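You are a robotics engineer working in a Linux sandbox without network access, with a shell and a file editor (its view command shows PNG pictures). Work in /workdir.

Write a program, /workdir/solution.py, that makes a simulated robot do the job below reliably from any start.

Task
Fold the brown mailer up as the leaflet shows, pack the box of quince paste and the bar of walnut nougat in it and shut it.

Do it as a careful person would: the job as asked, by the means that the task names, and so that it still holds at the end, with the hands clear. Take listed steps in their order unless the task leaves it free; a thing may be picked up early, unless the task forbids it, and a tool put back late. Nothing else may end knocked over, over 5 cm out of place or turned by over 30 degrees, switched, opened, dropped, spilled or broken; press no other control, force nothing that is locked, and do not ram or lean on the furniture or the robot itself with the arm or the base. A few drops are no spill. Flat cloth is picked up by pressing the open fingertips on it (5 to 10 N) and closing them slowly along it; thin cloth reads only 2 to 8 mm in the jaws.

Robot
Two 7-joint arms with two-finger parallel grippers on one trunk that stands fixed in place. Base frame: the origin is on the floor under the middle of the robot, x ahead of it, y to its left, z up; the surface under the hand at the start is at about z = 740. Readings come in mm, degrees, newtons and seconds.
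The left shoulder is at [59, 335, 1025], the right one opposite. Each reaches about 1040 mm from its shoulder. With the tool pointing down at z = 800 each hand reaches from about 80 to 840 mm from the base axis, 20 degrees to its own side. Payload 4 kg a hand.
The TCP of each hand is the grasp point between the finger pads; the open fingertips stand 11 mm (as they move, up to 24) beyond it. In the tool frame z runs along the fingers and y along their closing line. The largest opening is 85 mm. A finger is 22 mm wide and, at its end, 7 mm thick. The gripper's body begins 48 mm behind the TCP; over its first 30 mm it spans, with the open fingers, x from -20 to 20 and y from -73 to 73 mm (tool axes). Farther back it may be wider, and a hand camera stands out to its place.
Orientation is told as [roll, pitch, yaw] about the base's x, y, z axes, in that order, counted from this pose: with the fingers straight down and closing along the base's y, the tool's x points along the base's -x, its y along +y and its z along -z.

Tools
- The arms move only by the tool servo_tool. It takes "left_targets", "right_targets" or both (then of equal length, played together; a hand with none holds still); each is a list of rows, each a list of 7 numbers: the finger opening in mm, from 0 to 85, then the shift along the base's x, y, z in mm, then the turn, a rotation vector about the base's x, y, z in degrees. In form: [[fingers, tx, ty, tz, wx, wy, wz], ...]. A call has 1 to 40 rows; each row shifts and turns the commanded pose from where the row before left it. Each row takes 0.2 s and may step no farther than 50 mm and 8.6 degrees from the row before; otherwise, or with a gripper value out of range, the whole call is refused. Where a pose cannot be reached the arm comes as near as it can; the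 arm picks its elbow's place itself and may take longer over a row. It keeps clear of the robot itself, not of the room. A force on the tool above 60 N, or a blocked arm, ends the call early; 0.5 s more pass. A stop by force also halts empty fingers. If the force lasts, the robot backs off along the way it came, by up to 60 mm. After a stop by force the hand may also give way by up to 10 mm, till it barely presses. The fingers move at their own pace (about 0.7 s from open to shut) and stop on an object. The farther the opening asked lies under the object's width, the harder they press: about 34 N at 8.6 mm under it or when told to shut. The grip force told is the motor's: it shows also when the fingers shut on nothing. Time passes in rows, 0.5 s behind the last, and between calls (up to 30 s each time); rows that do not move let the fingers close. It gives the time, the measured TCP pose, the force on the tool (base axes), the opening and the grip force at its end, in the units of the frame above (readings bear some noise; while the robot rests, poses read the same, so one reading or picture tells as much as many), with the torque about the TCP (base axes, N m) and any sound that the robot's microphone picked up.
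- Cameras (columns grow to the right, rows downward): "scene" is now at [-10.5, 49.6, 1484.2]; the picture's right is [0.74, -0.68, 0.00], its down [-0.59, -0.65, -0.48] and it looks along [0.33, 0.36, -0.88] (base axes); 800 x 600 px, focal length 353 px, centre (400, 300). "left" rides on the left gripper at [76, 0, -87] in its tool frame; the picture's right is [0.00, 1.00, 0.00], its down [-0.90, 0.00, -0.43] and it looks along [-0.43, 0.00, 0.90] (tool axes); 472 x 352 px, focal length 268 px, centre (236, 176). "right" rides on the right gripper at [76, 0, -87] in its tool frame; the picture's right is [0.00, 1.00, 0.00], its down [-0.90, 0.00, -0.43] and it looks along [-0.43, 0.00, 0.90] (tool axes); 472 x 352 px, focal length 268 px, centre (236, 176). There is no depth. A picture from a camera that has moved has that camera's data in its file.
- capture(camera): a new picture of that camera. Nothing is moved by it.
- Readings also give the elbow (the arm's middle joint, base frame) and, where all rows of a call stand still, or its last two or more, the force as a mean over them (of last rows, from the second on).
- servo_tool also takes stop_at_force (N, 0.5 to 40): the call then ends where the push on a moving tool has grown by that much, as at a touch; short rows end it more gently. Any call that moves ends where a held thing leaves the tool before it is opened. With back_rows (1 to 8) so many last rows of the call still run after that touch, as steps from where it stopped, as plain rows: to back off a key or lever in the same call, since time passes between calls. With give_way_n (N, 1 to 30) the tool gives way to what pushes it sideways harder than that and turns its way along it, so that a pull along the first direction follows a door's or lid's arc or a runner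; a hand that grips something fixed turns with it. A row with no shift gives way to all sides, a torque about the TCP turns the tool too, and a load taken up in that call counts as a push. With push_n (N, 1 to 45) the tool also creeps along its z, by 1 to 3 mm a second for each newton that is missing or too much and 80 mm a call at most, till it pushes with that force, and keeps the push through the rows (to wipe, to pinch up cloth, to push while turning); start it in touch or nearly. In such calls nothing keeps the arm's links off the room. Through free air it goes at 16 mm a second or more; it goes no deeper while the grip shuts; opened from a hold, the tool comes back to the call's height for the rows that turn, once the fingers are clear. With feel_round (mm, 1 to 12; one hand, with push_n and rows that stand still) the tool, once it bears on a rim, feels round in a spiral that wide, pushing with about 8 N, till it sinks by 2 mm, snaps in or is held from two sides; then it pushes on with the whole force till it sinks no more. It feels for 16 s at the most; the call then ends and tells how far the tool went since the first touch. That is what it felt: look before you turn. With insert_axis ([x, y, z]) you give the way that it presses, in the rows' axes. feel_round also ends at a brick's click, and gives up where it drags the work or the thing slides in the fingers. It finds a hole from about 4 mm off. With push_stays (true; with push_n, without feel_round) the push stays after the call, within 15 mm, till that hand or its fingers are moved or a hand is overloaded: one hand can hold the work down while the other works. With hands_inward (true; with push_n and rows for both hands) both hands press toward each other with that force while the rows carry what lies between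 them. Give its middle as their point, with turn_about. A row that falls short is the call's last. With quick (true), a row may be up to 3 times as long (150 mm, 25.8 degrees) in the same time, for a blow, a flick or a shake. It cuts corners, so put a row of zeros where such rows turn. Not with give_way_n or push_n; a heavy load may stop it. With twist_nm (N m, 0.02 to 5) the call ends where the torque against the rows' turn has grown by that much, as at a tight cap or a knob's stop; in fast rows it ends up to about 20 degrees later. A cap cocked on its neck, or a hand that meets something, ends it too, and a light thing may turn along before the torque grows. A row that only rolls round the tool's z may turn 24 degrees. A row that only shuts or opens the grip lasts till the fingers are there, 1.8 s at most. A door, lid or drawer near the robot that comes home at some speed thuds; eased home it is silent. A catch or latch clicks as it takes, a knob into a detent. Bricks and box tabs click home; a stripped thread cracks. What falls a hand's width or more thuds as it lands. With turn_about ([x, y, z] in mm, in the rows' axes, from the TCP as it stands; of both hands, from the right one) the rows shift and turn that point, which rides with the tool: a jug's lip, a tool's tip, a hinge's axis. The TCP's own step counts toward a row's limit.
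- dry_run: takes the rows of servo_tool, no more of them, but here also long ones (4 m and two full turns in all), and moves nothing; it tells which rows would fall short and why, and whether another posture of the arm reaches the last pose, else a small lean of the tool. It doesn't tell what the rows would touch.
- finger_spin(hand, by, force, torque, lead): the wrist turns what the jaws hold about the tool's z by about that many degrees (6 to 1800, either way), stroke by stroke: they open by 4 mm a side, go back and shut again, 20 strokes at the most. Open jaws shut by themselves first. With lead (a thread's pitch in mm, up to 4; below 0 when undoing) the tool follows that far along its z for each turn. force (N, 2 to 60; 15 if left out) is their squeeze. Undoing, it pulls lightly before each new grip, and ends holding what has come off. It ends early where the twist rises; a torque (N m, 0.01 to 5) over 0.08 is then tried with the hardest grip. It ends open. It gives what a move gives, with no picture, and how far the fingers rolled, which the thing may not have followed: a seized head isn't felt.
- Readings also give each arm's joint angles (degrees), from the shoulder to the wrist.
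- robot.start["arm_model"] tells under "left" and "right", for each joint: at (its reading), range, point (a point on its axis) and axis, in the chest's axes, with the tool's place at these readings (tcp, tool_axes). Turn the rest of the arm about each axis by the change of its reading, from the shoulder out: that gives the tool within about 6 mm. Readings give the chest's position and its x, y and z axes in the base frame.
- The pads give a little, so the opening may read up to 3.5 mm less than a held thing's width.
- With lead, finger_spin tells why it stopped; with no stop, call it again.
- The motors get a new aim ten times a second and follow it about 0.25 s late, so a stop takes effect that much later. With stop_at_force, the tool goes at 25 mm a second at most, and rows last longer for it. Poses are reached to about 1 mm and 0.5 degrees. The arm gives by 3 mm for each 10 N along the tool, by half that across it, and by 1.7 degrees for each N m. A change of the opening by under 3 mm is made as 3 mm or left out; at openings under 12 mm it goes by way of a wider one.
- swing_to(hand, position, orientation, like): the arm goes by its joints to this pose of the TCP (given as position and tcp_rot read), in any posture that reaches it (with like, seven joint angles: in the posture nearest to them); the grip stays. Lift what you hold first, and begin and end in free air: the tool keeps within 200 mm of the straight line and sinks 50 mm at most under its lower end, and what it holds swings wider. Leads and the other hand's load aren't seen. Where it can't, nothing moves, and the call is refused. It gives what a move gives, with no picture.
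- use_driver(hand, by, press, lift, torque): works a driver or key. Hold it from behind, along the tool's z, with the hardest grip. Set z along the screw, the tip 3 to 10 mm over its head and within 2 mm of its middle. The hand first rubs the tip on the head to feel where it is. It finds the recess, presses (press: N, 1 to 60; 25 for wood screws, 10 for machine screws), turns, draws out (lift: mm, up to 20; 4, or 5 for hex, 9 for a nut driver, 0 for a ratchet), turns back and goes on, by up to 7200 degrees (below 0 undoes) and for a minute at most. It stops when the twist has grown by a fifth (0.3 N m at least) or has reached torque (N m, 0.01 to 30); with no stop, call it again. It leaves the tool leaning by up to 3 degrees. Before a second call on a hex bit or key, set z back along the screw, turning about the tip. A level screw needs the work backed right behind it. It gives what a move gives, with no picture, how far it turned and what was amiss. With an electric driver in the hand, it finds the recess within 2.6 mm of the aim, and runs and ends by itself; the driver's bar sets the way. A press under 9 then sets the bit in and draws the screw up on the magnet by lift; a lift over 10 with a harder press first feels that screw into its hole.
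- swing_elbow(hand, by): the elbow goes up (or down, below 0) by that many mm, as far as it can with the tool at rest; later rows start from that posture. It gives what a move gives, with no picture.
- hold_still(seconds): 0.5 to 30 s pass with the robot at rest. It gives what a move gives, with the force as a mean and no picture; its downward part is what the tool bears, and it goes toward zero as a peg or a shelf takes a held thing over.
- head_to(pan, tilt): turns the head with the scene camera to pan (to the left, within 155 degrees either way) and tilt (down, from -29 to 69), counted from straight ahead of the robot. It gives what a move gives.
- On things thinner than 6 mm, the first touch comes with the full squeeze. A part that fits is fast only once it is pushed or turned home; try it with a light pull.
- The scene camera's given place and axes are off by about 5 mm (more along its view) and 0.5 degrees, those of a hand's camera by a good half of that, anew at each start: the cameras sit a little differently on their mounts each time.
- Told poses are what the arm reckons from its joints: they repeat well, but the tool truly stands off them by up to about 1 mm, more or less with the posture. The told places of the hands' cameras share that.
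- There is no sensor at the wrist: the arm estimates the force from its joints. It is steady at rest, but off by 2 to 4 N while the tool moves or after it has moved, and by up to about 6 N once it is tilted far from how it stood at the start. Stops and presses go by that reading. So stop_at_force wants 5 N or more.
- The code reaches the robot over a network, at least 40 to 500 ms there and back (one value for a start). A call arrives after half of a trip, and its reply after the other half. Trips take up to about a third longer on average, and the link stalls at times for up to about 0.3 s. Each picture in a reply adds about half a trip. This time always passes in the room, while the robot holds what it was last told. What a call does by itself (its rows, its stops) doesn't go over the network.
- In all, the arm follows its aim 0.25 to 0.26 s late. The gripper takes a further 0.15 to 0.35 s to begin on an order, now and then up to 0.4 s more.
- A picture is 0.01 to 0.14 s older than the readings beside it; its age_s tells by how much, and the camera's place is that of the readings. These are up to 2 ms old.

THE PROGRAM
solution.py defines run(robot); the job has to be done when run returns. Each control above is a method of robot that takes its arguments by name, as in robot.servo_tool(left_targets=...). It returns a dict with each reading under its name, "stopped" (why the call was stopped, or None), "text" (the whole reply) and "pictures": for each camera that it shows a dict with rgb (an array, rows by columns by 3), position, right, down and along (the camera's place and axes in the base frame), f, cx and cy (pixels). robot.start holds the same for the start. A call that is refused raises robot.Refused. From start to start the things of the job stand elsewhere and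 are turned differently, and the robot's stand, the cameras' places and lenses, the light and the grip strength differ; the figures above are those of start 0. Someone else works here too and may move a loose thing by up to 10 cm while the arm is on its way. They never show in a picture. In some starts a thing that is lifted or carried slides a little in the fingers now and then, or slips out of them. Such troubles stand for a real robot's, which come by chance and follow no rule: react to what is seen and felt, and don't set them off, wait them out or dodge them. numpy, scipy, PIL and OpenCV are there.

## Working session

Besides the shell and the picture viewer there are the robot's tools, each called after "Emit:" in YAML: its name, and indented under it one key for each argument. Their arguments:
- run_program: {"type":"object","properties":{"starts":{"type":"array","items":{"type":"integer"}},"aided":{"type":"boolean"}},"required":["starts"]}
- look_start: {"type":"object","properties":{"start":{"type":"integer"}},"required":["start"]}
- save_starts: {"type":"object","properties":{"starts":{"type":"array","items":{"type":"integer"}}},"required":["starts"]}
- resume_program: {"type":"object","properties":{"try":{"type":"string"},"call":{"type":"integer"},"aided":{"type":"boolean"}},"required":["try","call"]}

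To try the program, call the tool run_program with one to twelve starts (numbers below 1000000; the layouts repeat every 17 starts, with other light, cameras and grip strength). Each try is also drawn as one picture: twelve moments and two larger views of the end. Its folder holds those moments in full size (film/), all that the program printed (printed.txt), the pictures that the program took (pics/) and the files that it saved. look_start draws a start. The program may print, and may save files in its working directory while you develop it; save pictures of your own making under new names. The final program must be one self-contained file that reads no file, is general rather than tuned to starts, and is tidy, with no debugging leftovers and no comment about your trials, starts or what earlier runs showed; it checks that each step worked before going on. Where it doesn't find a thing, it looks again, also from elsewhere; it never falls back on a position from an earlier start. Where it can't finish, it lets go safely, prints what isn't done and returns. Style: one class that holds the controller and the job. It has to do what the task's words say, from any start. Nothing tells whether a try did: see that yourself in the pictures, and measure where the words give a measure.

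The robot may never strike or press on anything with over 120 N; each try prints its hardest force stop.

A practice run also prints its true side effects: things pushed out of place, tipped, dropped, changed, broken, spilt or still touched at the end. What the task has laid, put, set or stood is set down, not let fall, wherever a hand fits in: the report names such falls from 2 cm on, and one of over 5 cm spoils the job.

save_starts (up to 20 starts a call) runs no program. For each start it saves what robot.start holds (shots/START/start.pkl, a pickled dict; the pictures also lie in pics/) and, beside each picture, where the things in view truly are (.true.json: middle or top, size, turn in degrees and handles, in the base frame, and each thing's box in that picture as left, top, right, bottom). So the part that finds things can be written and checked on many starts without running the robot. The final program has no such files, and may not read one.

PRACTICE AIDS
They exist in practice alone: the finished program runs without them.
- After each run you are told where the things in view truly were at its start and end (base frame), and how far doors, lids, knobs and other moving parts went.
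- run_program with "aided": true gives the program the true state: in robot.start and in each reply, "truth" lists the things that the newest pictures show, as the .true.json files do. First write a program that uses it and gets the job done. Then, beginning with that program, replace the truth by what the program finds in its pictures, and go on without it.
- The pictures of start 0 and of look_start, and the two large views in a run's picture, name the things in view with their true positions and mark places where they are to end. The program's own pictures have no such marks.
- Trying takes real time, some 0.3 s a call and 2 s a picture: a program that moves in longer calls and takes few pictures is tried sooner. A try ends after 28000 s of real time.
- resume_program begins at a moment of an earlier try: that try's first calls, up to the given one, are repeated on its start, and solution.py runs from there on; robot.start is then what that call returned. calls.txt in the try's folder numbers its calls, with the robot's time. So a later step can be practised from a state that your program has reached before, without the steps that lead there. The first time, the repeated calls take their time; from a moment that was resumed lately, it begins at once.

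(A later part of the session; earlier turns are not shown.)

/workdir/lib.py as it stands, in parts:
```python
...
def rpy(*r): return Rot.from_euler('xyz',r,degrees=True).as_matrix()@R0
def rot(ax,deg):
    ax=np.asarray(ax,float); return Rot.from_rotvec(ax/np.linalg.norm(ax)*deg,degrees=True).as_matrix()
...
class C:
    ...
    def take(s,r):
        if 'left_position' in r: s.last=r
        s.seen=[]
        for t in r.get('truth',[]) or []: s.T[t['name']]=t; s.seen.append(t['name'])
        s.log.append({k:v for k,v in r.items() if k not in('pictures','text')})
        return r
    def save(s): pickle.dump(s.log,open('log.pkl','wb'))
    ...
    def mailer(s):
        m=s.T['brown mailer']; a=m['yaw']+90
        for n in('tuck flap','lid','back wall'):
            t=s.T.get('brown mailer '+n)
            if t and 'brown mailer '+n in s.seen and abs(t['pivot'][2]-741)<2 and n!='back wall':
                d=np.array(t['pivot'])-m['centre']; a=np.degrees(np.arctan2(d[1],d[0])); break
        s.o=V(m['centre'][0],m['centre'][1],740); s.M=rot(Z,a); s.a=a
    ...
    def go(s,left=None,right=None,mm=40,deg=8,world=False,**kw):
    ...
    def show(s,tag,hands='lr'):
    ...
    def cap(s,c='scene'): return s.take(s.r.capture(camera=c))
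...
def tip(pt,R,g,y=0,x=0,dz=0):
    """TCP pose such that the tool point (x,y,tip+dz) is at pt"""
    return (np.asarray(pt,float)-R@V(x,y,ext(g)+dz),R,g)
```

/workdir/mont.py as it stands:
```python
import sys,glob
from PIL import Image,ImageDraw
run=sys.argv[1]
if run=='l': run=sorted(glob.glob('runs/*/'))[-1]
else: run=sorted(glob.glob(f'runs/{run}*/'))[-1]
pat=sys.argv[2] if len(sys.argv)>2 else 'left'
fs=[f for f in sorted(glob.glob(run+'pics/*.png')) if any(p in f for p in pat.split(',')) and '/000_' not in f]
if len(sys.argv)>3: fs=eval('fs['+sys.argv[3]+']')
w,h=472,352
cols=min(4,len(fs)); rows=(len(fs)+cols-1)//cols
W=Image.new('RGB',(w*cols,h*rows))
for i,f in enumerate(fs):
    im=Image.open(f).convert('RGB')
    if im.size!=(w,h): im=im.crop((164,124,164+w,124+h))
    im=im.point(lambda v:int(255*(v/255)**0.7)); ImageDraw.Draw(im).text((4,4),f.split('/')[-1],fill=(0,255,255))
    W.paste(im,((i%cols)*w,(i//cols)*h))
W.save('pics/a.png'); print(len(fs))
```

View /workdir/pics/a.png

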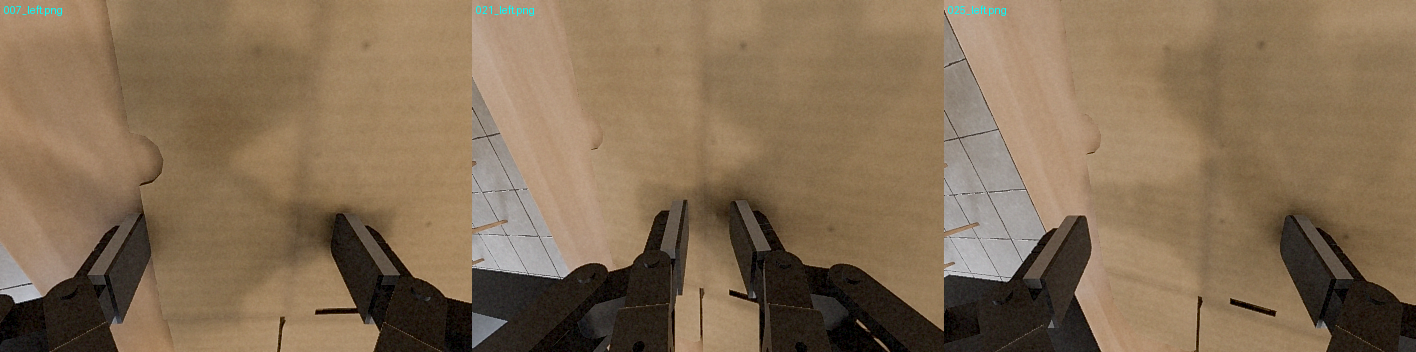

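```bash
cd /workdir; cat > ex/e2.py <<'E'
def run(robot):
    c=C(robot); c.mailer(); print(c.o,c.a)
    def P(phi,g,xa=-33,za=3,y=-35):
        R=rot(Y,phi)@rpy(0,0,-90)
        return tip((xa,y,za),R,g,y=g/2+7)
    c.go(left=P(-2,85,za=60)); c.show('above','l')
    c.go(left=P(-2,85,za=10),mm=20)
    c.go(left=P(-2,85,za=3),mm=2); c.show('touch','l')
    c.go(left=P(-1,85,za=-3),mm=1); c.show('press','l')
    c.go(left=P(-1,81,za=-3),mm=1); c.show('close','l')
    c.go(left=P(-1,78,za=-3),mm=1); c.show('close','l')
    for phi,g in((0,78),(1,78),(2,78),(3,78),(4,78),(5,78),(7,78),(10,75),(15,75),(20,72),(20,65),(20,55),(20,45),(20,35),(20,25)):
        c.go(left=P(phi,g,za=-3),mm=2,deg=1); c.show(f'{phi} {g}','l')
    c.cap('left')
    c.go(left=P(20,25,za=5),mm=2,deg=1); c.show('up','l')
    c.go(left=P(20,84,za=5),mm=2,deg=1); c.show('open','l')
    c.take(robot.hold_still(seconds=3)); c.show('wait','l')
    c.cap('left')
    c.save()
E
./mk e2
```

```text
(no output)
```

Emit:
run_program:
  starts: [0]
  aided: true

```text
start 0: the program ran to its end; ended at 41 s after 26 calls; force stops 0; side effects: none; picture: runs/007_start0/film.png
truly, at the start (base frame, mm): brown mailer middle [446.0, 617.0, 741.0], turned -103.0 degrees; box of quince paste middle [530.0, 228.0, 753.0], turned 169.0 degrees; brown mailer inside top [450.0, 616.0, 743.0], turned -103.0 degrees; bar of walnut nougat middle [407.0, 239.0, 753.0], turned 180.0 degrees; brown mailer back wall middle [533.0, 596.0, 741.0], turned to -0.0 degrees (shut 90.0, open 0.0); brown mailer right back ear middle [505.0, 485.0, 741.0], turned to 0.0 degrees (shut 90.0, open 0.0); brown mailer right outer wall middle [417.0, 494.0, 741.0], turned to -0.0 degrees (shut 90.0,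 open 0.0); brown mailer lid middle [618.0, 577.0, 741.0], turned to -0.0 degrees (shut 90.0, open 0.0); brown mailer right wall top middle [409.0, 459.0, 741.0], turned to 0.0 degrees (shut 90.0, open 0.0); brown mailer right lid wing middle [594.0, 473.0, 741.0], turned to 0.0 degrees (shut 90.0, open 0.0); brown mailer front wall middle [360.0, 637.0, 741.0], turned to 0.0 degrees (shut 90.0, open 0.0); brown mailer left back ear middle [558.0, 709.0, 741.0], turned to 0.0 degrees (shut 90.0, open 0.0); brown mailer right front ear middle [335.0, 525.0, 741.0], turned to -0.0 degrees (shut 90.0, open 0.0); brown mailer right inner wall middle [401.0, 425.0, 741.0], turned to 0.0 degrees (shut 90.0, open 0.0); brown mailer left outer wall middle [475.0, 739.0, 741.0], turned to -0.0 degrees (shut 90.0, open 0.0); brown mailer left lid wing middle [642.0, 680.0, 741.0], turned to 0.0 degrees (shut 90.0, open 0.0)
truly, at the end (base frame, mm): brown mailer middle [446.0, 617.0, 742.0], turned -103.0 degrees; box of quince paste middle [530.0, 228.0, 753.0], turned 169.0 degrees; bar of walnut nougat middle [407.0, 239.0, 753.0], turned 180.0 degrees; brown mailer front wall middle [359.0, 637.0, 742.0], turned to 0.0 degrees (shut 90.0, open 0.0); brown mailer right front ear middle [334.0, 525.0, 742.0], turned to 0.0 degrees (shut 90.0, open 0.0); brown mailer right outer wall middle [417.0, 494.0, 742.0], turned to 0.0 degrees (shut 90.0, open 0.0); brown mailer right wall top middle [409.0, 459.0, 742.0], turned to 0.0 degrees (shut 90.0, open 0.0); brown mailer back wall middle [533.0, 597.0, 742.0], turned to -0.0 degrees (shut 90.0, open 0.0); brown mailer right inner wall middle [401.0, 425.0, 742.0], turned to -0.0 degrees (shut 90.0, open 0.0); brown mailer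 right back ear middle [505.0, 485.0, 742.0], turned to 0.0 degrees (shut 90.0, open 0.0); brown mailer left back ear middle [557.0, 709.0, 742.0], turned to 0.0 degrees (shut 90.0, open 0.0); brown mailer lid middle [618.0, 577.0, 742.0], turned to 0.0 degrees (shut 90.0, open 0.0); brown mailer right lid wing middle [594.0, 473.0, 742.0], turned to 0.0 degrees (shut 90.0, open 0.0); brown mailer left lid wing middle [642.0, 680.0, 742.0], turned to 0.0 degrees (shut 90.0, open 0.0); brown mailer tuck flap middle [699.0, 558.0, 742.0], turned to -0.0 degrees (shut 90.0, open 0.0); walnut sweets tray middle [463.0, 234.0, 746.0], turned 85.0 degrees
truly, parts that move: brown mailer back wall turns from 90 (shut) to 0 (open) degrees: -0 at the start, -0 to -0 on the way, -0 at the end; brown mailer right back ear turns from 90 (shut) to 0 (open) degrees: 0 at the start, 0 to 0 on the way, 0 at the end; brown mailer right outer wall turns from 90 (shut) to 0 (open) degrees: -0 at the start, -0 to -0 on the way, 0 at the end; brown mailer lid turns from 90 (shut) to 0 (open) degrees: -0 at the start, -0 to -0 on the way, 0 at the end; brown mailer right wall top turns from 90 (shut) to 0 (open) degrees: 0 at the start, 0 to 0 on the way, 0 at the end; brown mailer right lid wing turns from 90 (shut) to 0 (open) degrees: 0 at the start, 0 to 0 on the way, 0 at the end; brown mailer front wall turns from 90 (shut) to 0 (open) degrees: 0 at the start, 0 to 9.5 on the way, 0 at the end; brown mailer left back ear turns from 90 (shut) to 0 (open) degrees: 0 at the start, 0 to 0 on the way, 0 at the end
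[446. 617. 740.] -13.34872711328738
[1] above | l [-83.1, -34.9, 67.7] e=1.3 F[0.0, 0.4, -0.3] g85.3/0.1 | m[0, 0, 1] y0 t0 
[3] touch | l [-82.7, -34.9, 12.4] e=0.4 F[0.3, 0.6, 3.9] g85.3/0.0 | m[0, 0, 1] y0 t0 
[4] press | l [-81.4, -34.7, 12.1] e=5.4 F[0.6, -0.9, 13.1] g85.7/0.9 | m[0, 0, 1] y0 t0 
[5] close | l [-80.1, -34.8, 12.9] e=4.4 F[-2.1, 0.4, 12.3] g83.6/8.0 | m[0, 0, 1] y0 t0 
[6] close | l [-81.2, -34.7, 13.9] e=4.6 F[-4.8, -1.1, 10.5] g81.6/13.1 | m[0, 0, 1] y0 t0 
[7] 0 78 | l [-80.0, -34.3, 14.7] e=4.4 F[-4.2, -1.1, 10.7] g80.2/9.6 | m[1, 0, 1] y0 t0 F=1
[8] 1 78 | l [-79.5, -34.5, 15.4] e=4.2 F[-4.0, -1.5, 11.6] g80.2/9.3 | m[2, 0, 1] y0 t0 F=2
[9] 2 78 | l [-79.3, -34.3, 16.4] e=4.4 F[-4.1, -0.0, 10.4] g80.2/9.0 | m[2, 0, 1] y0 t0 F=3
[10] 3 78 | l [-79.3, -34.3, 17.0] e=4.3 F[-5.6, 0.6, 10.6] g80.2/7.9 | m[2, 0, 1] y0 t0 F=4
[11] 4 78 | l [-78.8, -34.4, 17.6] e=4.0 F[-4.2, 0.8, 9.6] g79.9/7.7 | m[2, 0, 1] y0 t0 F=6
[12] 5 78 | l [-78.5, -34.3, 18.5] e=4.2 F[-3.0, -0.3, 8.4] g79.9/7.4 | m[2, 0, 1] y0 t0 F=7
[13] 7 78 | l [-77.6, -34.5, 19.9] e=4.0 F[-2.9, 0.3, 8.3] g79.9/7.2 | m[2, 0, 1] y0 t0 F=10
[14] 10 75 | l [-72.0, -34.5, 22.6] e=0.0 F[-1.8, 0.1, 2.3] g75.5/0.4 | m[3, 0, 1] y0 t0  STOP stopped in row 3 (left hand): the held thing left the tool; the commanded pose is now the 
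[15] 15 75 | l [-70.0, -34.1, 24.4] e=3.0 F[2.8, -0.5, 5.2] g76.5/2.5 | m[2, 0, 1] y0 t0 
[16] 20 72 | l [-66.7, -34.6, 26.4] e=1.4 F[0.6, 1.8, 2.6] g73.4/0.8 | m[0, 0, 1] y0 t0 
[17] 20 65 | l [-64.0, -34.8, 26.8] e=0.3 F[-0.1, 0.9, 2.4] g66.6/0.0 | m[-1, 0, 1] y0 t0 
[18] 20 55 | l [-57.9, -35.4, 26.4] e=1.4 F[-2.3, 1.1, 1.0] g56.8/0.1 | m[-1, 0, 1] y0 t0 
[19] 20 45 | l [-52.8, -34.7, 27.2] e=0.7 F[-1.4, 1.1, 1.4] g45.6/0.1 | m[-1, 0, 2] y0 t0 
[20] 20 35 | l [-48.4, -34.7, 26.6] e=0.6 F[-0.5, 1.0, 1.8] g36.0/0.0 | m[-2, 0, 2] y0 t0 
[21] 20 25 | l [-42.9, -34.3, 26.1] e=0.7 F[-1.0, 0.8, 2.0] g25.8/0.1 | m[-1, 0, 2] y0 t0 
[23] up | l [-42.8, -34.9, 33.4] e=0.9 F[-0.5, 1.4, -1.2] g24.8/0.0 | m[0, 0, 2] y0 t0 
[24] open | l [-73.8, -35.1, 30.9] e=2.0 F[1.1, 1.4, -0.7] g84.0/0.0 | m[0, 0, 2] y0 t0 
[25] wait | l [-73.6, -35.3, 30.8] e=2.2 F[1.0, 1.4, -0.8] g84.0/0.0 | m[0, 0, 2] y0 t0
```

```bash
cd /workdir; ./last | head -14; python3 mont.py l
```

```text
[446. 617. 740.] -13.34872711328738
[1] above | l [-83.1, -34.9, 67.7] e=1.3 F[0.0, 0.4, -0.3] g85.3/0.1 | m[0, 0, 1] y0 t0 
[3] touch | l [-82.7, -34.9, 12.4] e=0.4 F[0.3, 0.6, 3.9] g85.3/0.0 | m[0, 0, 1] y0 t0 
[4] press | l [-81.4, -34.7, 12.1] e=5.4 F[0.6, -0.9, 13.1] g85.7/0.9 | m[0, 0, 1] y0 t0 
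[5] close | l [-80.1, -34.8, 12.9] e=4.4 F[-2.1, 0.4, 12.3] g83.6/8.0 | m[0, 0, 1] y0 t0 
[6] close | l [-81.2, -34.7, 13.9] e=4.6 F[-4.8, -1.1, 10.5] g81.6/13.1 | m[0, 0, 1] y0 t0 
[7] 0 78 | l [-80.0, -34.3, 14.7] e=4.4 F[-4.2, -1.1, 10.7] g80.2/9.6 | m[1, 0, 1] y0 t0 F=1
[8] 1 78 | l [-79.5, -34.5, 15.4] e=4.2 F[-4.0, -1.5, 11.6] g80.2/9.3 | m[2, 0, 1] y0 t0 F=2
[9] 2 78 | l [-79.3, -34.3, 16.4] e=4.4 F[-4.1, -0.0, 10.4] g80.2/9.0 | m[2, 0, 1] y0 t0 F=3
[10] 3 78 | l [-79.3, -34.3, 17.0] e=4.3 F[-5.6, 0.6, 10.6] g80.2/7.9 | m[2, 0, 1] y0 t0 F=4
[11] 4 78 | l [-78.8, -34.4, 17.6] e=4.0 F[-4.2, 0.8, 9.6] g79.9/7.7 | m[2, 0, 1] y0 t0 F=6
[12] 5 78 | l [-78.5, -34.3, 18.5] e=4.2 F[-3.0, -0.3, 8.4] g79.9/7.4 | m[2, 0, 1] y0 t0 F=7
[13] 7 78 | l [-77.6, -34.5, 19.9] e=4.0 F[-2.9, 0.3, 8.3] g79.9/7.2 | m[2, 0, 1] y0 t0 F=10
[14] 10 75 | l [-72.0, -34.5, 22.6] e=0.0 F[-1.8, 0.1, 2.3] g75.5/0.4 | m[3, 0, 1] y0 t0  STOP stopped in row 3 (left hand): the held thing left the tool; the commanded pose is now the 
2
```

```bash
cd /workdir; cat > ex/e2.py <<'E'
def run(robot):
    c=C(robot); c.mailer(); print(c.o,c.a)
    def P(phi,g,xa=-33,za=3,y=-35):
        R=rot(Y,phi)@rpy(0,0,-90)
        return tip((xa,y,za),R,g,y=g/2+7)
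    c.go(left=P(-2,85,za=60)); c.show('above','l')
    c.go(left=P(-2,85,za=10),mm=20)
    c.go(left=P(-2,85,za=3),mm=2); c.show('touch','l')
    c.go(left=P(-1,85,za=-6),mm=2); c.show('press','l'); print(c.last['left_tcp_rot'])
    c.go(left=P(-1,77,za=-6),mm=2); c.show('close','l'); print(c.last['left_tcp_rot'])
    c.go(left=[P(6,77,za=-7),P(12,74,za=-8),P(18,71,za=-8)],mm=10,deg=3); c.show('lift','l'); print(c.last['left_tcp_rot'])
    for phi,g in((20,65),(20,55),(20,45),(20,35),(20,25)):
        c.go(left=P(phi,g,za=-6),mm=2,deg=1); c.show(f'{phi} {g}','l')
    c.cap('left')
    c.go(left=P(20,25,za=5),mm=2,deg=1); c.show('up','l')
    c.go(left=P(20,84,za=5),mm=2,deg=1); c.show('open','l')
    c.take(robot.hold_still(seconds=3)); c.show('wait','l')
    c.cap('left')
    c.save()
E
./mk e2
```

```text
(no output)
```

Emit:
run_program:
  starts: [0]
  aided: true

```text
start 0: the program ran to its end; ended at 30 s after 16 calls; force stops 0; side effects: none; picture: runs/008_start0/film.png
truly, at the start (base frame, mm): brown mailer middle [446.0, 617.0, 741.0], turned -103.0 degrees; box of quince paste middle [530.0, 228.0, 753.0], turned 169.0 degrees; brown mailer inside top [450.0, 616.0, 743.0], turned -103.0 degrees; bar of walnut nougat middle [407.0, 239.0, 753.0], turned 180.0 degrees; brown mailer back wall middle [533.0, 596.0, 741.0], turned to -0.0 degrees (shut 90.0, open 0.0); brown mailer right back ear middle [505.0, 485.0, 741.0], turned to 0.0 degrees (shut 90.0, open 0.0); brown mailer right outer wall middle [417.0, 494.0, 741.0], turned to -0.0 degrees (shut 90.0, open 0.0); brown mailer lid middle [618.0, 577.0, 741.0], turned to -0.0 degrees (shut 90.0, open 0.0); brown mailer right wall top middle [409.0, 459.0, 741.0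], turned to 0.0 degrees (shut 90.0, open 0.0); brown mailer right lid wing middle [594.0, 473.0, 741.0], turned to 0.0 degrees (shut 90.0, open 0.0); brown mailer front wall middle [360.0, 637.0, 741.0], turned to 0.0 degrees (shut 90.0, open 0.0); brown mailer left back ear middle [558.0, 709.0, 741.0], turned to 0.0 degrees (shut 90.0, open 0.0); brown mailer right front ear middle [335.0, 525.0, 741.0], turned to -0.0 degrees (shut 90.0, open 0.0); brown mailer right inner wall middle [401.0, 425.0, 741.0], turned to 0.0 degrees (shut 90.0, open 0.0); brown mailer left outer wall middle [475.0, 739.0, 741.0], turned to -0.0 degrees (shut 90.0, open 0.0); brown mailer left lid wing middle [642.0, 680.0, 741.0], turned to 0.0 degrees (shut 90.0, open 0.0)
truly, at the end (base frame, mm): brown mailer middle [445.0, 617.0, 741.0], turned -103.0 degrees; box of quince paste middle [530.0, 228.0, 753.0], turned 169.0 degrees; bar of walnut nougat middle [407.0, 239.0, 753.0], turned 180.0 degrees; brown mailer front wall middle [359.0, 637.0, 742.0], turned to 0.0 degrees (shut 90.0, open 0.0); brown mailer right front ear middle [334.0, 525.0, 742.0], turned to 0.0 degrees (shut 90.0, open 0.0); brown mailer right outer wall middle [416.0, 494.0, 742.0], turned to 0.0 degrees (shut 90.0, open 0.0); brown mailer right wall top middle [408.0, 459.0, 742.0], turned to -0.0 degrees (shut 90.0, open 0.0); brown mailer back wall middle [532.0, 596.0, 741.0], turned to -0.0 degrees (shut 90.0, open 0.0); brown mailer right inner wall middle [400.0, 425.0, 742.0], turned to -0.0 degrees (shut 90.0, open 0.0); brown mailer right back ear middle [504.0, 485.0, 742.0], turned to 0.0 degrees (shut 90.0, open 0.0); brown mailer left back ear middle [557.0, 709.0, 742.0], turned to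 0.0 degrees (shut 90.0, open 0.0); brown mailer lid middle [617.0, 576.0, 742.0], turned to 0.0 degrees (shut 90.0, open 0.0); brown mailer right lid wing middle [593.0, 473.0, 742.0], turned to 0.0 degrees (shut 90.0, open 0.0); brown mailer left lid wing middle [642.0, 679.0, 742.0], turned to 0.0 degrees (shut 90.0, open 0.0); brown mailer tuck flap middle [699.0, 557.0, 742.0], turned to -0.0 degrees (shut 90.0, open 0.0); walnut sweets tray middle [463.0, 234.0, 746.0], turned 85.0 degrees
truly, parts that move: brown mailer back wall turns from 90 (shut) to 0 (open) degrees: -0 at the start, -0 to -0 on the way, -0 at the end; brown mailer right back ear turns from 90 (shut) to 0 (open) degrees: 0 at the start, 0 to 0 on the way, 0 at the end; brown mailer right outer wall turns from 90 (shut) to 0 (open) degrees: -0 at the start, -0 to -0 on the way, 0 at the end; brown mailer lid turns from 90 (shut) to 0 (open) degrees: -0 at the start, -0 to -0 on the way, 0 at the end; brown mailer right wall top turns from 90 (shut) to 0 (open) degrees: 0 at the start, 0 to 0 on the way, -0 at the end; brown mailer right lid wing turns from 90 (shut) to 0 (open) degrees: 0 at the start, 0 to 0 on the way, 0 at the end; brown mailer front wall turns from 90 (shut) to 0 (open) degrees: 0 at the start, 0 to 0 on the way, 0 at the end; brown mailer left back ear turns from 90 (shut) to 0 (open) degrees: 0 at the start, 0 to 0 on the way, 0 at the end
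[446. 617. 740.] -13.34872711328738
[1] above | l [-83.4, -35.4, 67.9] e=1.3 F[0.2, 0.8, 0.0] g85.3/0.1 | m[0, 0, 1] y0 t0 
[3] touch | l [-82.6, -35.0, 12.4] e=0.4 F[0.1, 0.1, 5.2] g85.3/0.0 | m[0, 0, 2] y0 t0 
[4] press | l [-81.6, -34.9, 12.1] e=8.3 F[-1.6, -2.3, 19.1] g85.7/1.0 | m[0, 0, 1] y0 t0 
[1.4, 0.3, -103.3]
[5] close | l [-79.6, -34.2, 14.3] e=7.3 F[-5.9, 0.1, 16.8] g79.9/12.1 | m[2, 0, 1] y0 t0 
[1.6, 0.1, -103.4]
[6] lift | l [-67.1, -34.0, 22.8] e=0.0 F[-1.0, 1.2, 1.2] g72.1/0.1 | m[-1, 0, 1] y0 t0  STOP stopped in row 7 (left hand): the held thing left the tool; the commanded pose is now the 
[-16.9, 0.1, -103.5]
[7] 20 65 | l [-62.6, -34.3, 24.9] e=1.9 F[0.1, 2.9, 2.7] g66.3/0.1 | m[-1, 0, 1] y0 t0 
[8] 20 55 | l [-57.8, -34.9, 24.4] e=0.8 F[-1.4, 0.4, 3.4] g56.8/0.0 | m[-3, -1, 1] y0 t0 
[9] 20 45 | l [-52.6, -34.5, 25.3] e=1.1 F[-0.5, 0.4, 1.9] g45.9/0.1 | m[-2, 0, 2] y0 t0 
[10] 20 35 | l [-47.6, -34.4, 24.3] e=0.8 F[-0.6, 1.1, 1.5] g36.4/0.1 | m[-3, -1, 2] y0 t0 
[11] 20 25 | l [-42.0, -34.7, 23.8] e=1.3 F[-0.7, 0.3, 3.2] g25.8/0.0 | m[-3, -1, 1] y0 t0 
[13] up | l [-41.8, -35.0, 33.2] e=1.6 F[-0.9, 0.4, -1.1] g24.8/0.0 | m[-1, 0, 2] y0 t0 
[14] open | l [-73.7, -35.1, 31.6] e=1.7 F[-0.4, 1.4, 0.8] g84.7/0.1 | m[-1, 0, 1] y0 t0 
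[15] wait | l [-73.6, -35.2, 31.6] e=1.8 F[-0.4, 1.4, 0.8] g84.7/0.0 | m[-1, 0, 1] y0 t0
```

```bash
cd /workdir; cat > ex/e3.py <<'E'
def run(robot):
    c=C(robot); c.mailer(); print(c.o,c.a)
    RL=rot(X,-25)@rot(Y,15)@rpy(0,0,-90)
    def B(th,push,phi,g=70,y=-40,dz=0):
        t=np.radians(th); r=64.5-push
        R=rot(Y,phi)@rpy(0,0,90)
        return tip((-56.5-r*np.cos(t)-1.2*np.sin(t),y,1.5-1.2*np.cos(t)+r*np.sin(t)+dz),R,g,y=g/2)
    c.go(left=tip((35,50,60),RL,0),right=B(0,-6,-4,dz=60)); c.show('above')
    c.go(left=tip((35,50,0),RL,0),right=B(0,-6,-4,dz=8),mm=20)
    c.go(left=tip((35,50,-2),RL,0),right=B(0,-6,-4,dz=0),mm=2); c.show('pin')
    c.go(right=B(0,0,-4),mm=2); c.show('touch','r')
    c.go(right=B(0,2,-4),mm=2); c.show('push','r')
    for th in (3,6,10,15,20,25,30):
        c.go(right=B(th,2,-4+th*.5),mm=2,deg=1); c.show(f'th{th}','r')
    c.cap('right');c.cap('left')
    c.go(right=B(30,-8,11),mm=2,deg=1); c.show(f'rel','r')
    c.take(robot.hold_still(seconds=3)); c.show('wait','r')
    c.save()
E
./mk e3
```

```text
(no output)
```

Emit:
run_program:
  starts: [5]
  aided: true

```text
start 5: the program ran to its end; ended at 20 s after 16 calls; force stops 0; side effects: gift is still touched; picture: runs/009_start5/film.png
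truly, at the start (base frame, mm): brown mailer middle [368.0, 281.0, 741.0], turned -101.0 degrees; box of quince paste middle [404.0, -133.0, 753.0], turned -89.0 degrees; brown mailer inside top [372.0, 280.0, 743.0], turned -101.0 degrees; bar of walnut nougat middle [418.0, -256.0, 753.0], turned -78.0 degrees; brown mailer left back ear middle [476.0, 377.0, 741.0], turned to 0.0 degrees (shut 90.0, open 0.0); brown mailer left wall top middle [399.0, 440.0, 741.0], turned to 0.0 degrees (shut 90.0, open 0.0); brown mailer left outer wall middle [392.0, 405.0, 741.0], turned to -0.0 degrees (shut 90.0, open 0.0); brown mailer left inner wall middle [406.0, 475.0, 741.0], turned to 0.0 degrees (shut 90.0, open 0.0); brown mailer right inner wall middle [331.0, 88.0, 741.0], turned to 0.0 degrees (shut 90.0, open 0.0); brown mailer left lid wing middle [562.0, 352.0, 741.0], turned to 0.0 degrees (shut 90.0, open 0.0); brown mailer right wall top middle [338.0, 122.0, 741.0], turned to 0.0 degrees (shut 90.0, open 0.0); brown mailer back wall middle [456.0, 264.0, 741.0], turned to -0.0 degrees (shut 90.0, open 0.0); walnut sweets tray middle [412.0, -201.0, 746.0], turned -173.0 degrees; brown mailer left front ear middle [304.0, 411.0, 741.0], turned to -0.0 degrees (shut 90.0, open 0.0); brown mailer lid middle [542.0, 248.0, 741.0], turned to -0.0 degrees (shut 90.0, open 0.0); brown mailer right outer wall middle [344.0, 157.0, 741.0], turned to -0.0 degrees (shut 90.0, open 0.0)
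truly, at the end (base frame, mm): brown mailer middle [369.0, 281.0, 741.0], turned -101.0 degrees; box of quince paste middle [404.0, -133.0, 753.0], turned -89.0 degrees; brown mailer inside top [373.0, 280.0, 743.0], turned -101.0 degrees; bar of walnut nougat middle [418.0, -256.0, 753.0], turned -78.0 degrees; brown mailer front wall middle [282.0, 297.0, 742.0], turned to 1.2 degrees (shut 90.0, open 0.0); brown mailer left back ear middle [476.0, 378.0, 741.0], turned to 0.0 degrees (shut 90.0, open 0.0); brown mailer back wall middle [456.0, 264.0, 741.0], turned to 0.0 degrees (shut 90.0, open 0.0); brown mailer left outer wall middle [392.0, 405.0, 741.0], turned to 0.0 degrees (shut 90.0, open 0.0); brown mailer right front ear middle [261.0, 184.0, 742.0], turned to -0.0 degrees (shut 90.0, open 0.0); brown mailer left wall top middle [399.0, 440.0, 742.0], turned to -0.0 degrees (shut 90.0, open 0.0); brown mailer right outer wall middle [345.0, 157.0, 742.0], turned to 0.0 degrees (shut 90.0, open 0.0); brown mailer left front ear middle [304.0, 410.0, 742.0], turned to -0.0 degrees (shut 90.0, open 0.0); brown mailer left lid wing middle [562.0, 352.0, 742.0], turned to 0.0 degrees (shut 90.0, open 0.0); brown mailer left inner wall middle [405.0, 475.0, 742.0], turned to -0.0 degrees (shut 90.0, open 0.0); brown mailer lid middle [542.0, 248.0, 742.0], turned to -0.0 degrees (shut 90.0, open 0.0); brown mailer right wall top middle [339.0, 122.0, 742.0], turned to -0.0 degrees (shut 90.0, open 0.0)
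truly, parts that move: brown mailer left back ear turns from 90 (shut) to 0 (open) degrees: 0 at the start, 0 to 0 on the way, 0 at the end; brown mailer left wall top turns from 90 (shut) to 0 (open) degrees: 0 at the start, 0 to 0 on the way, -0 at the end; brown mailer left outer wall turns from 90 (shut) to 0 (open) degrees: -0 at the start, -0 to -0 on the way, 0 at the end; brown mailer left inner wall turns from 90 (shut) to 0 (open) degrees: 0 at the start, 0 to 0 on the way, -0 at the end; brown mailer right inner wall turns from 90 (shut) to 0 (open) degrees: 0 at the start, 0 to 0 on the way, 0 at the end; brown mailer left lid wing turns from 90 (shut) to 0 (open) degrees: 0 at the start, 0 to 0 on the way, 0 at the end; brown mailer right wall top turns from 90 (shut) to 0 (open) degrees: 0 at the start, 0 to 0 on the way, -0 at the end; brown mailer back wall turns from 90 (shut) to 0 (open) degrees: -0 at the start, -0 to -0 on the way, 0 at the end
[368. 281. 740.] -10.850104629797377
[1] above | l [42.0, 60.0, 81.5] e=0.8 F[-0.7, -0.0, -1.4] g0.0/28.9 | r [-94.2, -39.7, 78.0] e=1.3 F[-1.2, 1.1, -0.9] g70.4/0.0 | m[0, 0, 1] y-0 t0 
[3] pin | l [41.8, 59.7, 28.1] e=9.0 F[-3.6, -0.9, 21.8] g0.0/26.5 | r [-94.1, -40.6, 19.1] e=1.1 F[-0.7, 0.9, 0.2] g70.4/0.3 | m[0, 0, 1] y-0 t0 
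[4] touch | r [-88.4, -40.6, 18.7] e=1.4 F[-1.8, 0.3, 0.0] g70.8/2.0 | m[0, 0, 1] y-0 t0 
[5] push | r [-87.0, -40.9, 18.8] e=2.0 F[-2.5, -2.3, 0.5] g70.8/1.9 | m[0, 0, 1] y-0 t0 
[6] th3 | r [-85.9, -41.0, 20.9] e=1.6 F[-2.1, 0.4, -1.2] g70.4/0.5 | m[1, 0, 1] y-0 t0 F=2
[7] th6 | r [-84.4, -41.0, 23.2] e=1.1 F[-1.4, 1.0, -1.6] g70.4/0.1 | m[1, 0, 1] y-0 t0 F=1
[8] th10 | r [-83.8, -41.1, 26.2] e=1.4 F[-0.9, -0.1, -0.9] g70.4/0.1 | m[1, 0, 1] y-0 t0 F=1
[9] th15 | r [-81.9, -39.8, 31.0] e=0.8 F[-1.6, 0.8, -0.6] g70.4/0.0 | m[1, 0, 1] y-0 t0 F=1
[10] th20 | r [-79.6, -39.9, 33.9] e=0.6 F[-1.2, -0.6, -2.5] g70.4/0.1 | m[1, 0, 1] y-0 t0 F=1
[11] th25 | r [-77.2, -40.4, 37.4] e=0.7 F[-0.0, 0.2, -1.8] g70.4/0.0 | m[1, 0, 1] y-0 t0 F=1
[12] th30 | r [-74.4, -40.2, 41.1] e=0.6 F[-0.9, 0.2, -2.5] g70.4/0.1 | m[1, 0, 1] y-0 t0 F=1
[15] rel | r [-83.0, -40.7, 45.9] e=0.9 F[-0.4, 0.9, -2.7] g70.4/0.0 | m[1, 0, 1] y-0 t0 F=1
[16] wait | r [-83.1, -40.8, 46.1] e=1.0 F[-0.4, 1.5, -2.8] g70.4/0.0 | m[1, 0, 1] y-0 t0 F=1
```

```bash
cd /workdir; cat > ex/e3.py <<'E'
def run(robot):
    c=C(robot); c.mailer(); print(c.o,c.a)
    RL=rot(X,-25)@rot(Y,15)@rpy(0,0,-90)
    def B(th,push,phi,g=70,y=-40,dz=0):
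        t=np.radians(th); r=64.5-push
        R=rot(Y,phi)@rpy(0,0,90)
        return tip((-55.5-r*np.cos(t)-1.2*np.sin(t),y,1.5-1.2*np.cos(t)+r*np.sin(t)+dz),R,g,y=g/2)
    c.go(left=tip((35,50,60),RL,0),right=B(0,-6,-4,dz=60)); c.show('above')
    c.go(left=tip((35,50,-2),RL,0),right=B(0,-6,-4,dz=8),mm=10)
    F=lambda: c.T['brown mailer front wall']['now']
    for push in (5,8):
        c.go(right=[B(0,-6,-4,dz=8),B(0,-4,-4,dz=-0.5)],mm=4); c.show('down','r')
        c.go(right=B(0,push,-4,dz=-.3),mm=2); c.show('push','r')
        for th in (3,6,10,15,20,25,30,40):
            c.go(right=B(th,push,-4+th*.5),mm=2,deg=1); c.show(f'th{th}','r')
            if F()<th-6: break
        else: break
    c.cap('right');c.cap('left')
    c.go(right=B(40,-8,16),mm=2,deg=1); c.show(f'rel','r')
    c.take(robot.hold_still(seconds=3)); c.show('wait','r')
    c.save()
E
./mk e3
```

```text
(no output)
```

Emit:
run_program:
  starts: [5]
  aided: true

```text
start 5: the program ran to its end; ended at 26 s after 16 calls; force stops 0; side effects: gift is still touched; picture: runs/010_start5/film.png
truly, at the start (base frame, mm): brown mailer middle [368.0, 281.0, 741.0], turned -101.0 degrees; box of quince paste middle [404.0, -133.0, 753.0], turned -89.0 degrees; brown mailer inside top [372.0, 280.0, 743.0], turned -101.0 degrees; bar of walnut nougat middle [418.0, -256.0, 753.0], turned -78.0 degrees; brown mailer left back ear middle [476.0, 377.0, 741.0], turned to 0.0 degrees (shut 90.0, open 0.0); brown mailer left wall top middle [399.0, 440.0, 741.0], turned to 0.0 degrees (shut 90.0, open 0.0); brown mailer left outer wall middle [392.0, 405.0, 741.0], turned to -0.0 degrees (shut 90.0, open 0.0); brown mailer left inner wall middle [406.0, 475.0, 741.0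], turned to 0.0 degrees (shut 90.0, open 0.0); brown mailer right inner wall middle [331.0, 88.0, 741.0], turned to 0.0 degrees (shut 90.0, open 0.0); brown mailer left lid wing middle [562.0, 352.0, 741.0], turned to 0.0 degrees (shut 90.0, open 0.0); brown mailer right wall top middle [338.0, 122.0, 741.0], turned to 0.0 degrees (shut 90.0, open 0.0); brown mailer back wall middle [456.0, 264.0, 741.0], turned to -0.0 degrees (shut 90.0, open 0.0); walnut sweets tray middle [412.0, -201.0, 746.0], turned -173.0 degrees; brown mailer left front ear middle [304.0, 411.0, 741.0], turned to -0.0 degrees (shut 90.0, open 0.0); brown mailer lid middle [542.0, 248.0, 741.0], turned to -0.0 degrees (shut 90.0, open 0.0); brown mailer right outer wall middle [344.0, 157.0, 741.0], turned to -0.0 degrees (shut 90.0, open 0.0)
truly, at the end (base frame, mm): brown mailer middle [372.0, 279.0, 741.0], turned -99.0 degrees; box of quince paste middle [404.0, -133.0, 753.0], turned -89.0 degrees; brown mailer inside top [376.0, 279.0, 743.0], turned -99.0 degrees; bar of walnut nougat middle [418.0, -256.0, 753.0], turned -78.0 degrees; brown mailer front wall middle [285.0, 293.0, 742.0], turned to 0.5 degrees (shut 90.0, open 0.0); brown mailer left back ear middle [476.0, 379.0, 742.0], turned to 0.0 degrees (shut 90.0, open 0.0); brown mailer back wall middle [460.0, 265.0, 741.0], turned to 0.0 degrees (shut 90.0, open 0.0); brown mailer left outer wall middle [392.0, 404.0, 741.0], turned to 0.0 degrees (shut 90.0, open 0.0); brown mailer right front ear middle [268.0, 179.0, 742.0], turned to 0.0 degrees (shut 90.0, open 0.0); brown mailer left wall top middle [397.0, 439.0, 742.0], turned to -0.0 degrees (shut 90.0, open 0.0); brown mailer right outer wall middle [353.0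, 155.0, 742.0], turned to 0.0 degrees (shut 90.0, open 0.0); brown mailer left front ear middle [303.0, 406.0, 742.0], turned to 0.0 degrees (shut 90.0, open 0.0); brown mailer left inner wall middle [402.0, 474.0, 742.0], turned to -0.0 degrees (shut 90.0, open 0.0); brown mailer left lid wing middle [563.0, 357.0, 742.0], turned to 0.0 degrees (shut 90.0, open 0.0); brown mailer lid middle [547.0, 252.0, 742.0], turned to 0.0 degrees (shut 90.0, open 0.0); brown mailer right wall top middle [347.0, 119.0, 742.0], turned to 0.0 degrees (shut 90.0, open 0.0)
truly, parts that move: brown mailer left back ear turns from 90 (shut) to 0 (open) degrees: 0 at the start, 0 to 0 on the way, 0 at the end; brown mailer left wall top turns from 90 (shut) to 0 (open) degrees: 0 at the start, 0 to 0 on the way, -0 at the end; brown mailer left outer wall turns from 90 (shut) to 0 (open) degrees: -0 at the start, -0 to -0 on the way, 0 at the end; brown mailer left inner wall turns from 90 (shut) to 0 (open) degrees: 0 at the start, 0 to 0 on the way, -0 at the end; brown mailer right inner wall turns from 90 (shut) to 0 (open) degrees: 0 at the start, 0 to 0 on the way, 0 at the end; brown mailer left lid wing turns from 90 (shut) to 0 (open) degrees: 0 at the start, 0 to 0 on the way, 0 at the end; brown mailer right wall top turns from 90 (shut) to 0 (open) degrees: 0 at the start, 0 to 0 on the way, 0 at the end; brown mailer back wall turns from 90 (shut) to 0 (open) degrees: -0 at the start, -0 to -0 on the way, 0 at the end
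[368. 281. 740.] -10.850104629797377
[1] above | l [41.4, 59.9, 81.3] e=0.2 F[-1.3, -1.0, -1.3] g0.0/28.9 | r [-92.1, -40.8, 78.6] e=0.8 F[-1.9, 0.0, -1.7] g70.4/0.0 | m[0, 0, 1] y-0 t0 
[3] down | r [-89.9, -40.2, 18.9] e=0.6 F[-0.0, 0.1, -0.5] g70.4/0.1 | m[0, 0, 1] y-0 t0 
[4] push | r [-86.3, -40.0, 18.5] e=5.1 F[-7.5, -0.5, 0.3] g71.2/3.6 | m[0, 0, 1] y-0 t0 
[5] th3 | r [-84.2, -41.0, 19.2] e=4.1 F[-5.8, -1.5, -1.1] g70.8/2.2 | m[2, -1, 1] y1 t0 F=1
[6] th6 | r [-83.7, -41.1, 21.1] e=4.3 F[-5.9, -1.2, -2.2] g70.8/1.7 | m[2, -1, 1] y1 t0 F=3
[7] th10 | r [-78.9, -39.8, 25.8] e=0.5 F[-1.4, -0.2, -1.3] g70.4/0.1 | m[2, -1, 1] y1 t0 F=1
[8] down | r [-89.8, -39.4, 19.1] e=1.0 F[-0.2, 0.8, 0.4] g70.4/0.2 | m[2, -1, 1] y1 t0 F=1
[9] push | r [-83.2, -40.0, 18.3] e=5.0 F[-6.3, 1.9, -0.5] g71.2/3.1 | m[3, 0, 1] y1 t0 F=0
[10] th3 | r [-81.8, -40.5, 19.0] e=4.6 F[-6.6, -1.3, -2.9] g71.2/2.8 | m[4, -1, 1] y2 t0 F=2
[11] th6 | r [-80.4, -41.2, 21.2] e=3.9 F[-7.4, -1.6, -3.7] g70.8/2.1 | m[4, -1, 1] y2 t0 F=4
[12] th10 | r [-76.2, -39.7, 25.1] e=0.7 F[-1.0, 0.3, -1.4] g70.4/0.1 | m[4, -1, 1] y2 t0 F=0
[15] rel | r [-72.7, -39.1, 52.4] e=1.5 F[0.1, 0.0, -2.1] g70.4/0.0 | m[4, -1, 1] y2 t0 F=0
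[16] wait | r [-72.7, -39.0, 52.5] e=1.6 F[-0.4, 0.2, -2.3] g70.4/0.0 | m[4, -1, 1] y2 t0 F=0
```

```bash
cd /workdir; cat > ex/e3.py <<'E'
def run(robot):
    c=C(robot); c.mailer(); print(c.o,c.a)
    RL=rot(X,-25)@rot(Y,25)@rpy(0,0,-90)
    def B(th,push,phi,g=70,y=-25,dz=0):
        t=np.radians(th); r=64.5-push
        R=rot(Y,phi)@rpy(0,0,90)
        return tip((-55.5-r*np.cos(t)-1.2*np.sin(t),y,1.5-1.2*np.cos(t)+r*np.sin(t)+dz),R,g,y=g/2)
    c.go(left=tip((100,-25,60),RL,0),right=B(0,-6,-4,dz=60)); c.show('above')
    c.go(left=tip((100,-25,-4),RL,0),right=B(0,-6,-4,dz=8),mm=10); c.show('pin')
    F=lambda: c.T['brown mailer front wall']['now']
    for push in (10,15):
        c.go(right=[B(0,-6,-4,dz=8),B(0,-4,-4,dz=-0.5)],mm=4); c.show('down','r')
        c.go(right=B(0,push,-4,dz=-.3),mm=2); c.show('push')
        for th in (3,6,10,15,20,25,30,40):
            c.go(right=B(th,push,-4+th*.5),mm=2,deg=1)
            c.take(robot.hold_still(seconds=.5)); c.show(f'th{th}','r')
            if F()<th-8: break
        else: break
    c.cap('right');c.cap('left')
    c.go(right=B(40,-8,16),mm=2,deg=1); c.show(f'rel','r')
    c.take(robot.hold_still(seconds=3)); c.show('wait','r')
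    c.save()
E
./mk e3
```

```text
(no output)
```

Emit:
run_program:
  starts: [5]
  aided: true

```text
start 5: the program ran to its end; ended at 33 s after 22 calls; force stops 0; side effects: gift back is still touched; picture: runs/011_start5/film.png
truly, at the start (base frame, mm): brown mailer middle [368.0, 281.0, 741.0], turned -101.0 degrees; box of quince paste middle [404.0, -133.0, 753.0], turned -89.0 degrees; brown mailer inside top [372.0, 280.0, 743.0], turned -101.0 degrees; bar of walnut nougat middle [418.0, -256.0, 753.0], turned -78.0 degrees; brown mailer left back ear middle [476.0, 377.0, 741.0], turned to 0.0 degrees (shut 90.0, open 0.0); brown mailer left wall top middle [399.0, 440.0, 741.0], turned to 0.0 degrees (shut 90.0, open 0.0); brown mailer left outer wall middle [392.0, 405.0, 741.0], turned to -0.0 degrees (shut 90.0, open 0.0); brown mailer left inner wall middle [406.0, 475.0, 741.0], turned to 0.0 degrees (shut 90.0, open 0.0); brown mailer right inner wall middle [331.0, 88.0, 741.0], turned to 0.0 degrees (shut 90.0, open 0.0); brown mailer left lid wing middle [562.0, 352.0, 741.0], turned to 0.0 degrees (shut 90.0, open 0.0); brown mailer right wall top middle [338.0, 122.0, 741.0], turned to 0.0 degrees (shut 90.0, open 0.0); brown mailer back wall middle [456.0, 264.0, 741.0], turned to -0.0 degrees (shut 90.0, open 0.0); walnut sweets tray middle [412.0, -201.0, 746.0], turned -173.0 degrees; brown mailer left front ear middle [304.0, 411.0, 741.0], turned to -0.0 degrees (shut 90.0, open 0.0); brown mailer lid middle [542.0, 248.0, 741.0], turned to -0.0 degrees (shut 90.0, open 0.0); brown mailer right outer wall middle [344.0, 157.0, 741.0], turned to -0.0 degrees (shut 90.0, open 0.0)
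truly, at the end (base frame, mm): brown mailer middle [371.0, 280.0, 742.0], turned -101.0 degrees; box of quince paste middle [404.0, -133.0, 753.0], turned -89.0 degrees; brown mailer inside top [374.0, 280.0, 743.0], turned -101.0 degrees; bar of walnut nougat middle [418.0, -256.0, 753.0], turned -78.0 degrees; brown mailer back wall middle [458.0, 264.0, 741.0], turned to -0.0 degrees (shut 90.0, open 0.0); brown mailer front wall middle [283.0, 297.0, 742.0], turned to -0.0 degrees (shut 90.0, open 0.0); brown mailer lid middle [544.0, 247.0, 742.0], turned to 0.1 degrees (shut 90.0, open 0.0); brown mailer right front ear middle [263.0, 184.0, 742.0], turned to 0.0 degrees (shut 90.0, open 0.0); brown mailer right back ear middle [435.0, 151.0, 742.0], turned to 0.0 degrees (shut 90.0, open 0.0); brown mailer right lid wing middle [524.0, 143.0, 742.0], turned to 0.1 degrees (shut 90.0, open 0.0); brown mailer right outer wall middle [347.0, 157.0, 742.0], turned to 0.3 degrees (shut 90.0, open 0.0); brown mailer left lid wing middle [564.0, 351.0, 742.0], turned to 0.0 degrees (shut 90.0, open 0.0); brown mailer left front ear middle [306.0, 410.0, 742.0], turned to 0.0 degrees (shut 90.0, open 0.0); brown mailer tuck flap middle [626.0, 232.0, 742.0], turned to -0.0 degrees (shut 90.0, open 0.0); brown mailer right wall top middle [340.0, 121.0, 742.0], turned to -0.0 degrees (shut 90.0, open 0.0); brown mailer left outer wall middle [394.0, 404.0, 742.0], turned to 0.2 degrees (shut 90.0, open 0.0)
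truly, parts that move: brown mailer left back ear turns from 90 (shut) to 0 (open) degrees: 0 at the start, 0 to 0 on the way, 0 at the end; brown mailer left wall top turns from 90 (shut) to 0 (open) degrees: 0 at the start, 0 to 0 on the way, 0 at the end; brown mailer left outer wall turns from 90 (shut) to 0 (open) degrees: -0 at the start, -0 to 0.2 on the way, 0.2 at the end; brown mailer left inner wall turns from 90 (shut) to 0 (open) degrees: 0 at the start, 0 to 0 on the way, 0 at the end; brown mailer right inner wall turns from 90 (shut) to 0 (open) degrees: 0 at the start, 0 to 0 on the way, 0 at the end; brown mailer left lid wing turns from 90 (shut) to 0 (open) degrees: 0 at the start, 0 to 0 on the way, 0 at the end; brown mailer right wall top turns from 90 (shut) to 0 (open) degrees: 0 at the start, 0 to 0 on the way, -0 at the end; brown mailer back wall turns from 90 (shut) to 0 (open) degrees: -0 at the start, -0 to 2.2 on the way, -0 at the end
[368. 281. 740.] -10.850104629797377
[1] above | l [110.4, -15.0, 79.3] e=1.0 F[2.0, -1.4, -2.7] g0.0/29.2 | r [-92.6, -24.3, 78.3] e=1.0 F[-1.1, 1.4, -1.8] g70.4/0.0 | m[0, 0, 1] y-0 t0 
[2] pin | l [110.6, -15.5, 27.1] e=11.3 F[-5.3, -0.5, 23.2] g0.0/28.7 | r [-93.2, -24.4, 26.7] e=1.2 F[0.2, -0.8, -1.3] g70.4/0.1 | m[0, 0, 2] y-0 t0 
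[3] down | r [-91.0, -24.5, 18.9] e=1.1 F[-1.8, -1.8, 0.0] g70.4/0.4 | m[0, 0, 2] y-0 t0 
[4] push | l [111.7, -15.4, 27.1] e=11.4 F[-2.1, -1.2, 22.3] g0.0/29.2 | r [-84.6, -24.5, 18.1] e=8.4 F[-10.2, -0.7, 0.4] g71.6/4.9 | m[2, 0, 2] y-0 t0 
[6] th3 | r [-83.6, -24.9, 18.6] e=8.2 F[-10.5, -1.2, -1.4] g71.2/4.4 | m[2, -1, 2] y-0 t0 
[8] th6 | r [-83.1, -24.7, 21.2] e=8.2 F[-9.1, 0.7, -2.6] g71.2/4.0 | m[2, -1, 3] y-0 t1 B=1 F=1
[10] th10 | r [-82.3, -24.7, 23.8] e=8.4 F[-10.7, 0.8, -2.2] g71.6/4.2 | m[3, 0, 4] y-0 t2 B=2 F=2
[11] down | r [-83.2, -24.1, 27.0] e=0.0 F[-1.0, -0.2, -2.4] g70.4/0.1 | m[3, 0, 2] y-0 t0 F=1 STOP stopped in row 3 (right hand): the held thing left the tool; the commanded pose is now the
[12] push | l [112.4, -15.5, 28.1] e=12.5 F[-1.5, -1.4, 1.9] g0.0/29.0 | r [-73.9, -23.9, 20.8] e=3.7 F[-3.9, 0.6, 3.8] g70.8/2.9 | m[3, 0, 2] y-0 t0 
[14] th3 | r [-70.9, -25.0, 20.6] e=0.1 F[-0.6, 0.8, 1.5] g70.4/0.2 | m[3, 0, 2] y-0 t0 
[16] th6 | r [-70.4, -25.0, 21.4] e=0.9 F[-0.5, 0.3, -1.4] g70.4/0.0 | m[3, 0, 2] y-0 t0 
[18] th10 | r [-69.1, -25.0, 23.8] e=0.7 F[-0.9, -0.2, -2.8] g70.4/0.1 | m[3, 0, 2] y-0 t0 
[21] rel | r [-74.2, -24.3, 51.6] e=1.7 F[-0.3, -1.6, -1.6] g70.4/0.1 | m[3, 0, 2] y-0 t0 
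[22] wait | r [-74.3, -24.3, 52.4] e=1.1 F[-0.8, -1.4, -1.5] g70.4/0.1 | m[3, 0, 2] y-0 t0
```

```bash
cd /workdir; ./last | head -8; python3 mont.py l left,right
```

```text
[368. 281. 740.] -10.850104629797377
[1] above | l [110.4, -15.0, 79.3] e=1.0 F[2.0, -1.4, -2.7] g0.0/29.2 | r [-92.6, -24.3, 78.3] e=1.0 F[-1.1, 1.4, -1.8] g70.4/0.0 | m[0, 0, 1] y-0 t0 
[2] pin | l [110.6, -15.5, 27.1] e=11.3 F[-5.3, -0.5, 23.2] g0.0/28.7 | r [-93.2, -24.4, 26.7] e=1.2 F[0.2, -0.8, -1.3] g70.4/0.1 | m[0, 0, 2] y-0 t0 
[3] down | r [-91.0, -24.5, 18.9] e=1.1 F[-1.8, -1.8, 0.0] g70.4/0.4 | m[0, 0, 2] y-0 t0 
[4] push | l [111.7, -15.4, 27.1] e=11.4 F[-2.1, -1.2, 22.3] g0.0/29.2 | r [-84.6, -24.5, 18.1] e=8.4 F[-10.2, -0.7, 0.4] g71.6/4.9 | m[2, 0, 2] y-0 t0 
[6] th3 | r [-83.6, -24.9, 18.6] e=8.2 F[-10.5, -1.2, -1.4] g71.2/4.4 | m[2, -1, 2] y-0 t0 
[8] th6 | r [-83.1, -24.7, 21.2] e=8.2 F[-9.1, 0.7, -2.6] g71.2/4.0 | m[2, -1, 3] y-0 t1 B=1 F=1
[10] th10 | r [-82.3, -24.7, 23.8] e=8.4 F[-10.7, 0.8, -2.2] g71.6/4.2 | m[3, 0, 4] y-0 t2 B=2 F=2
2
```

```bash
cd /workdir; sed -i 's/tip((100,-25,/tip((35,-25,/g; s/for push in (10,15)/for push in (12,)/; s/if F()<th-8/if F()<th\/3-4/' ex/e3.py; ./mk e3
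```

```text
(no output)
```

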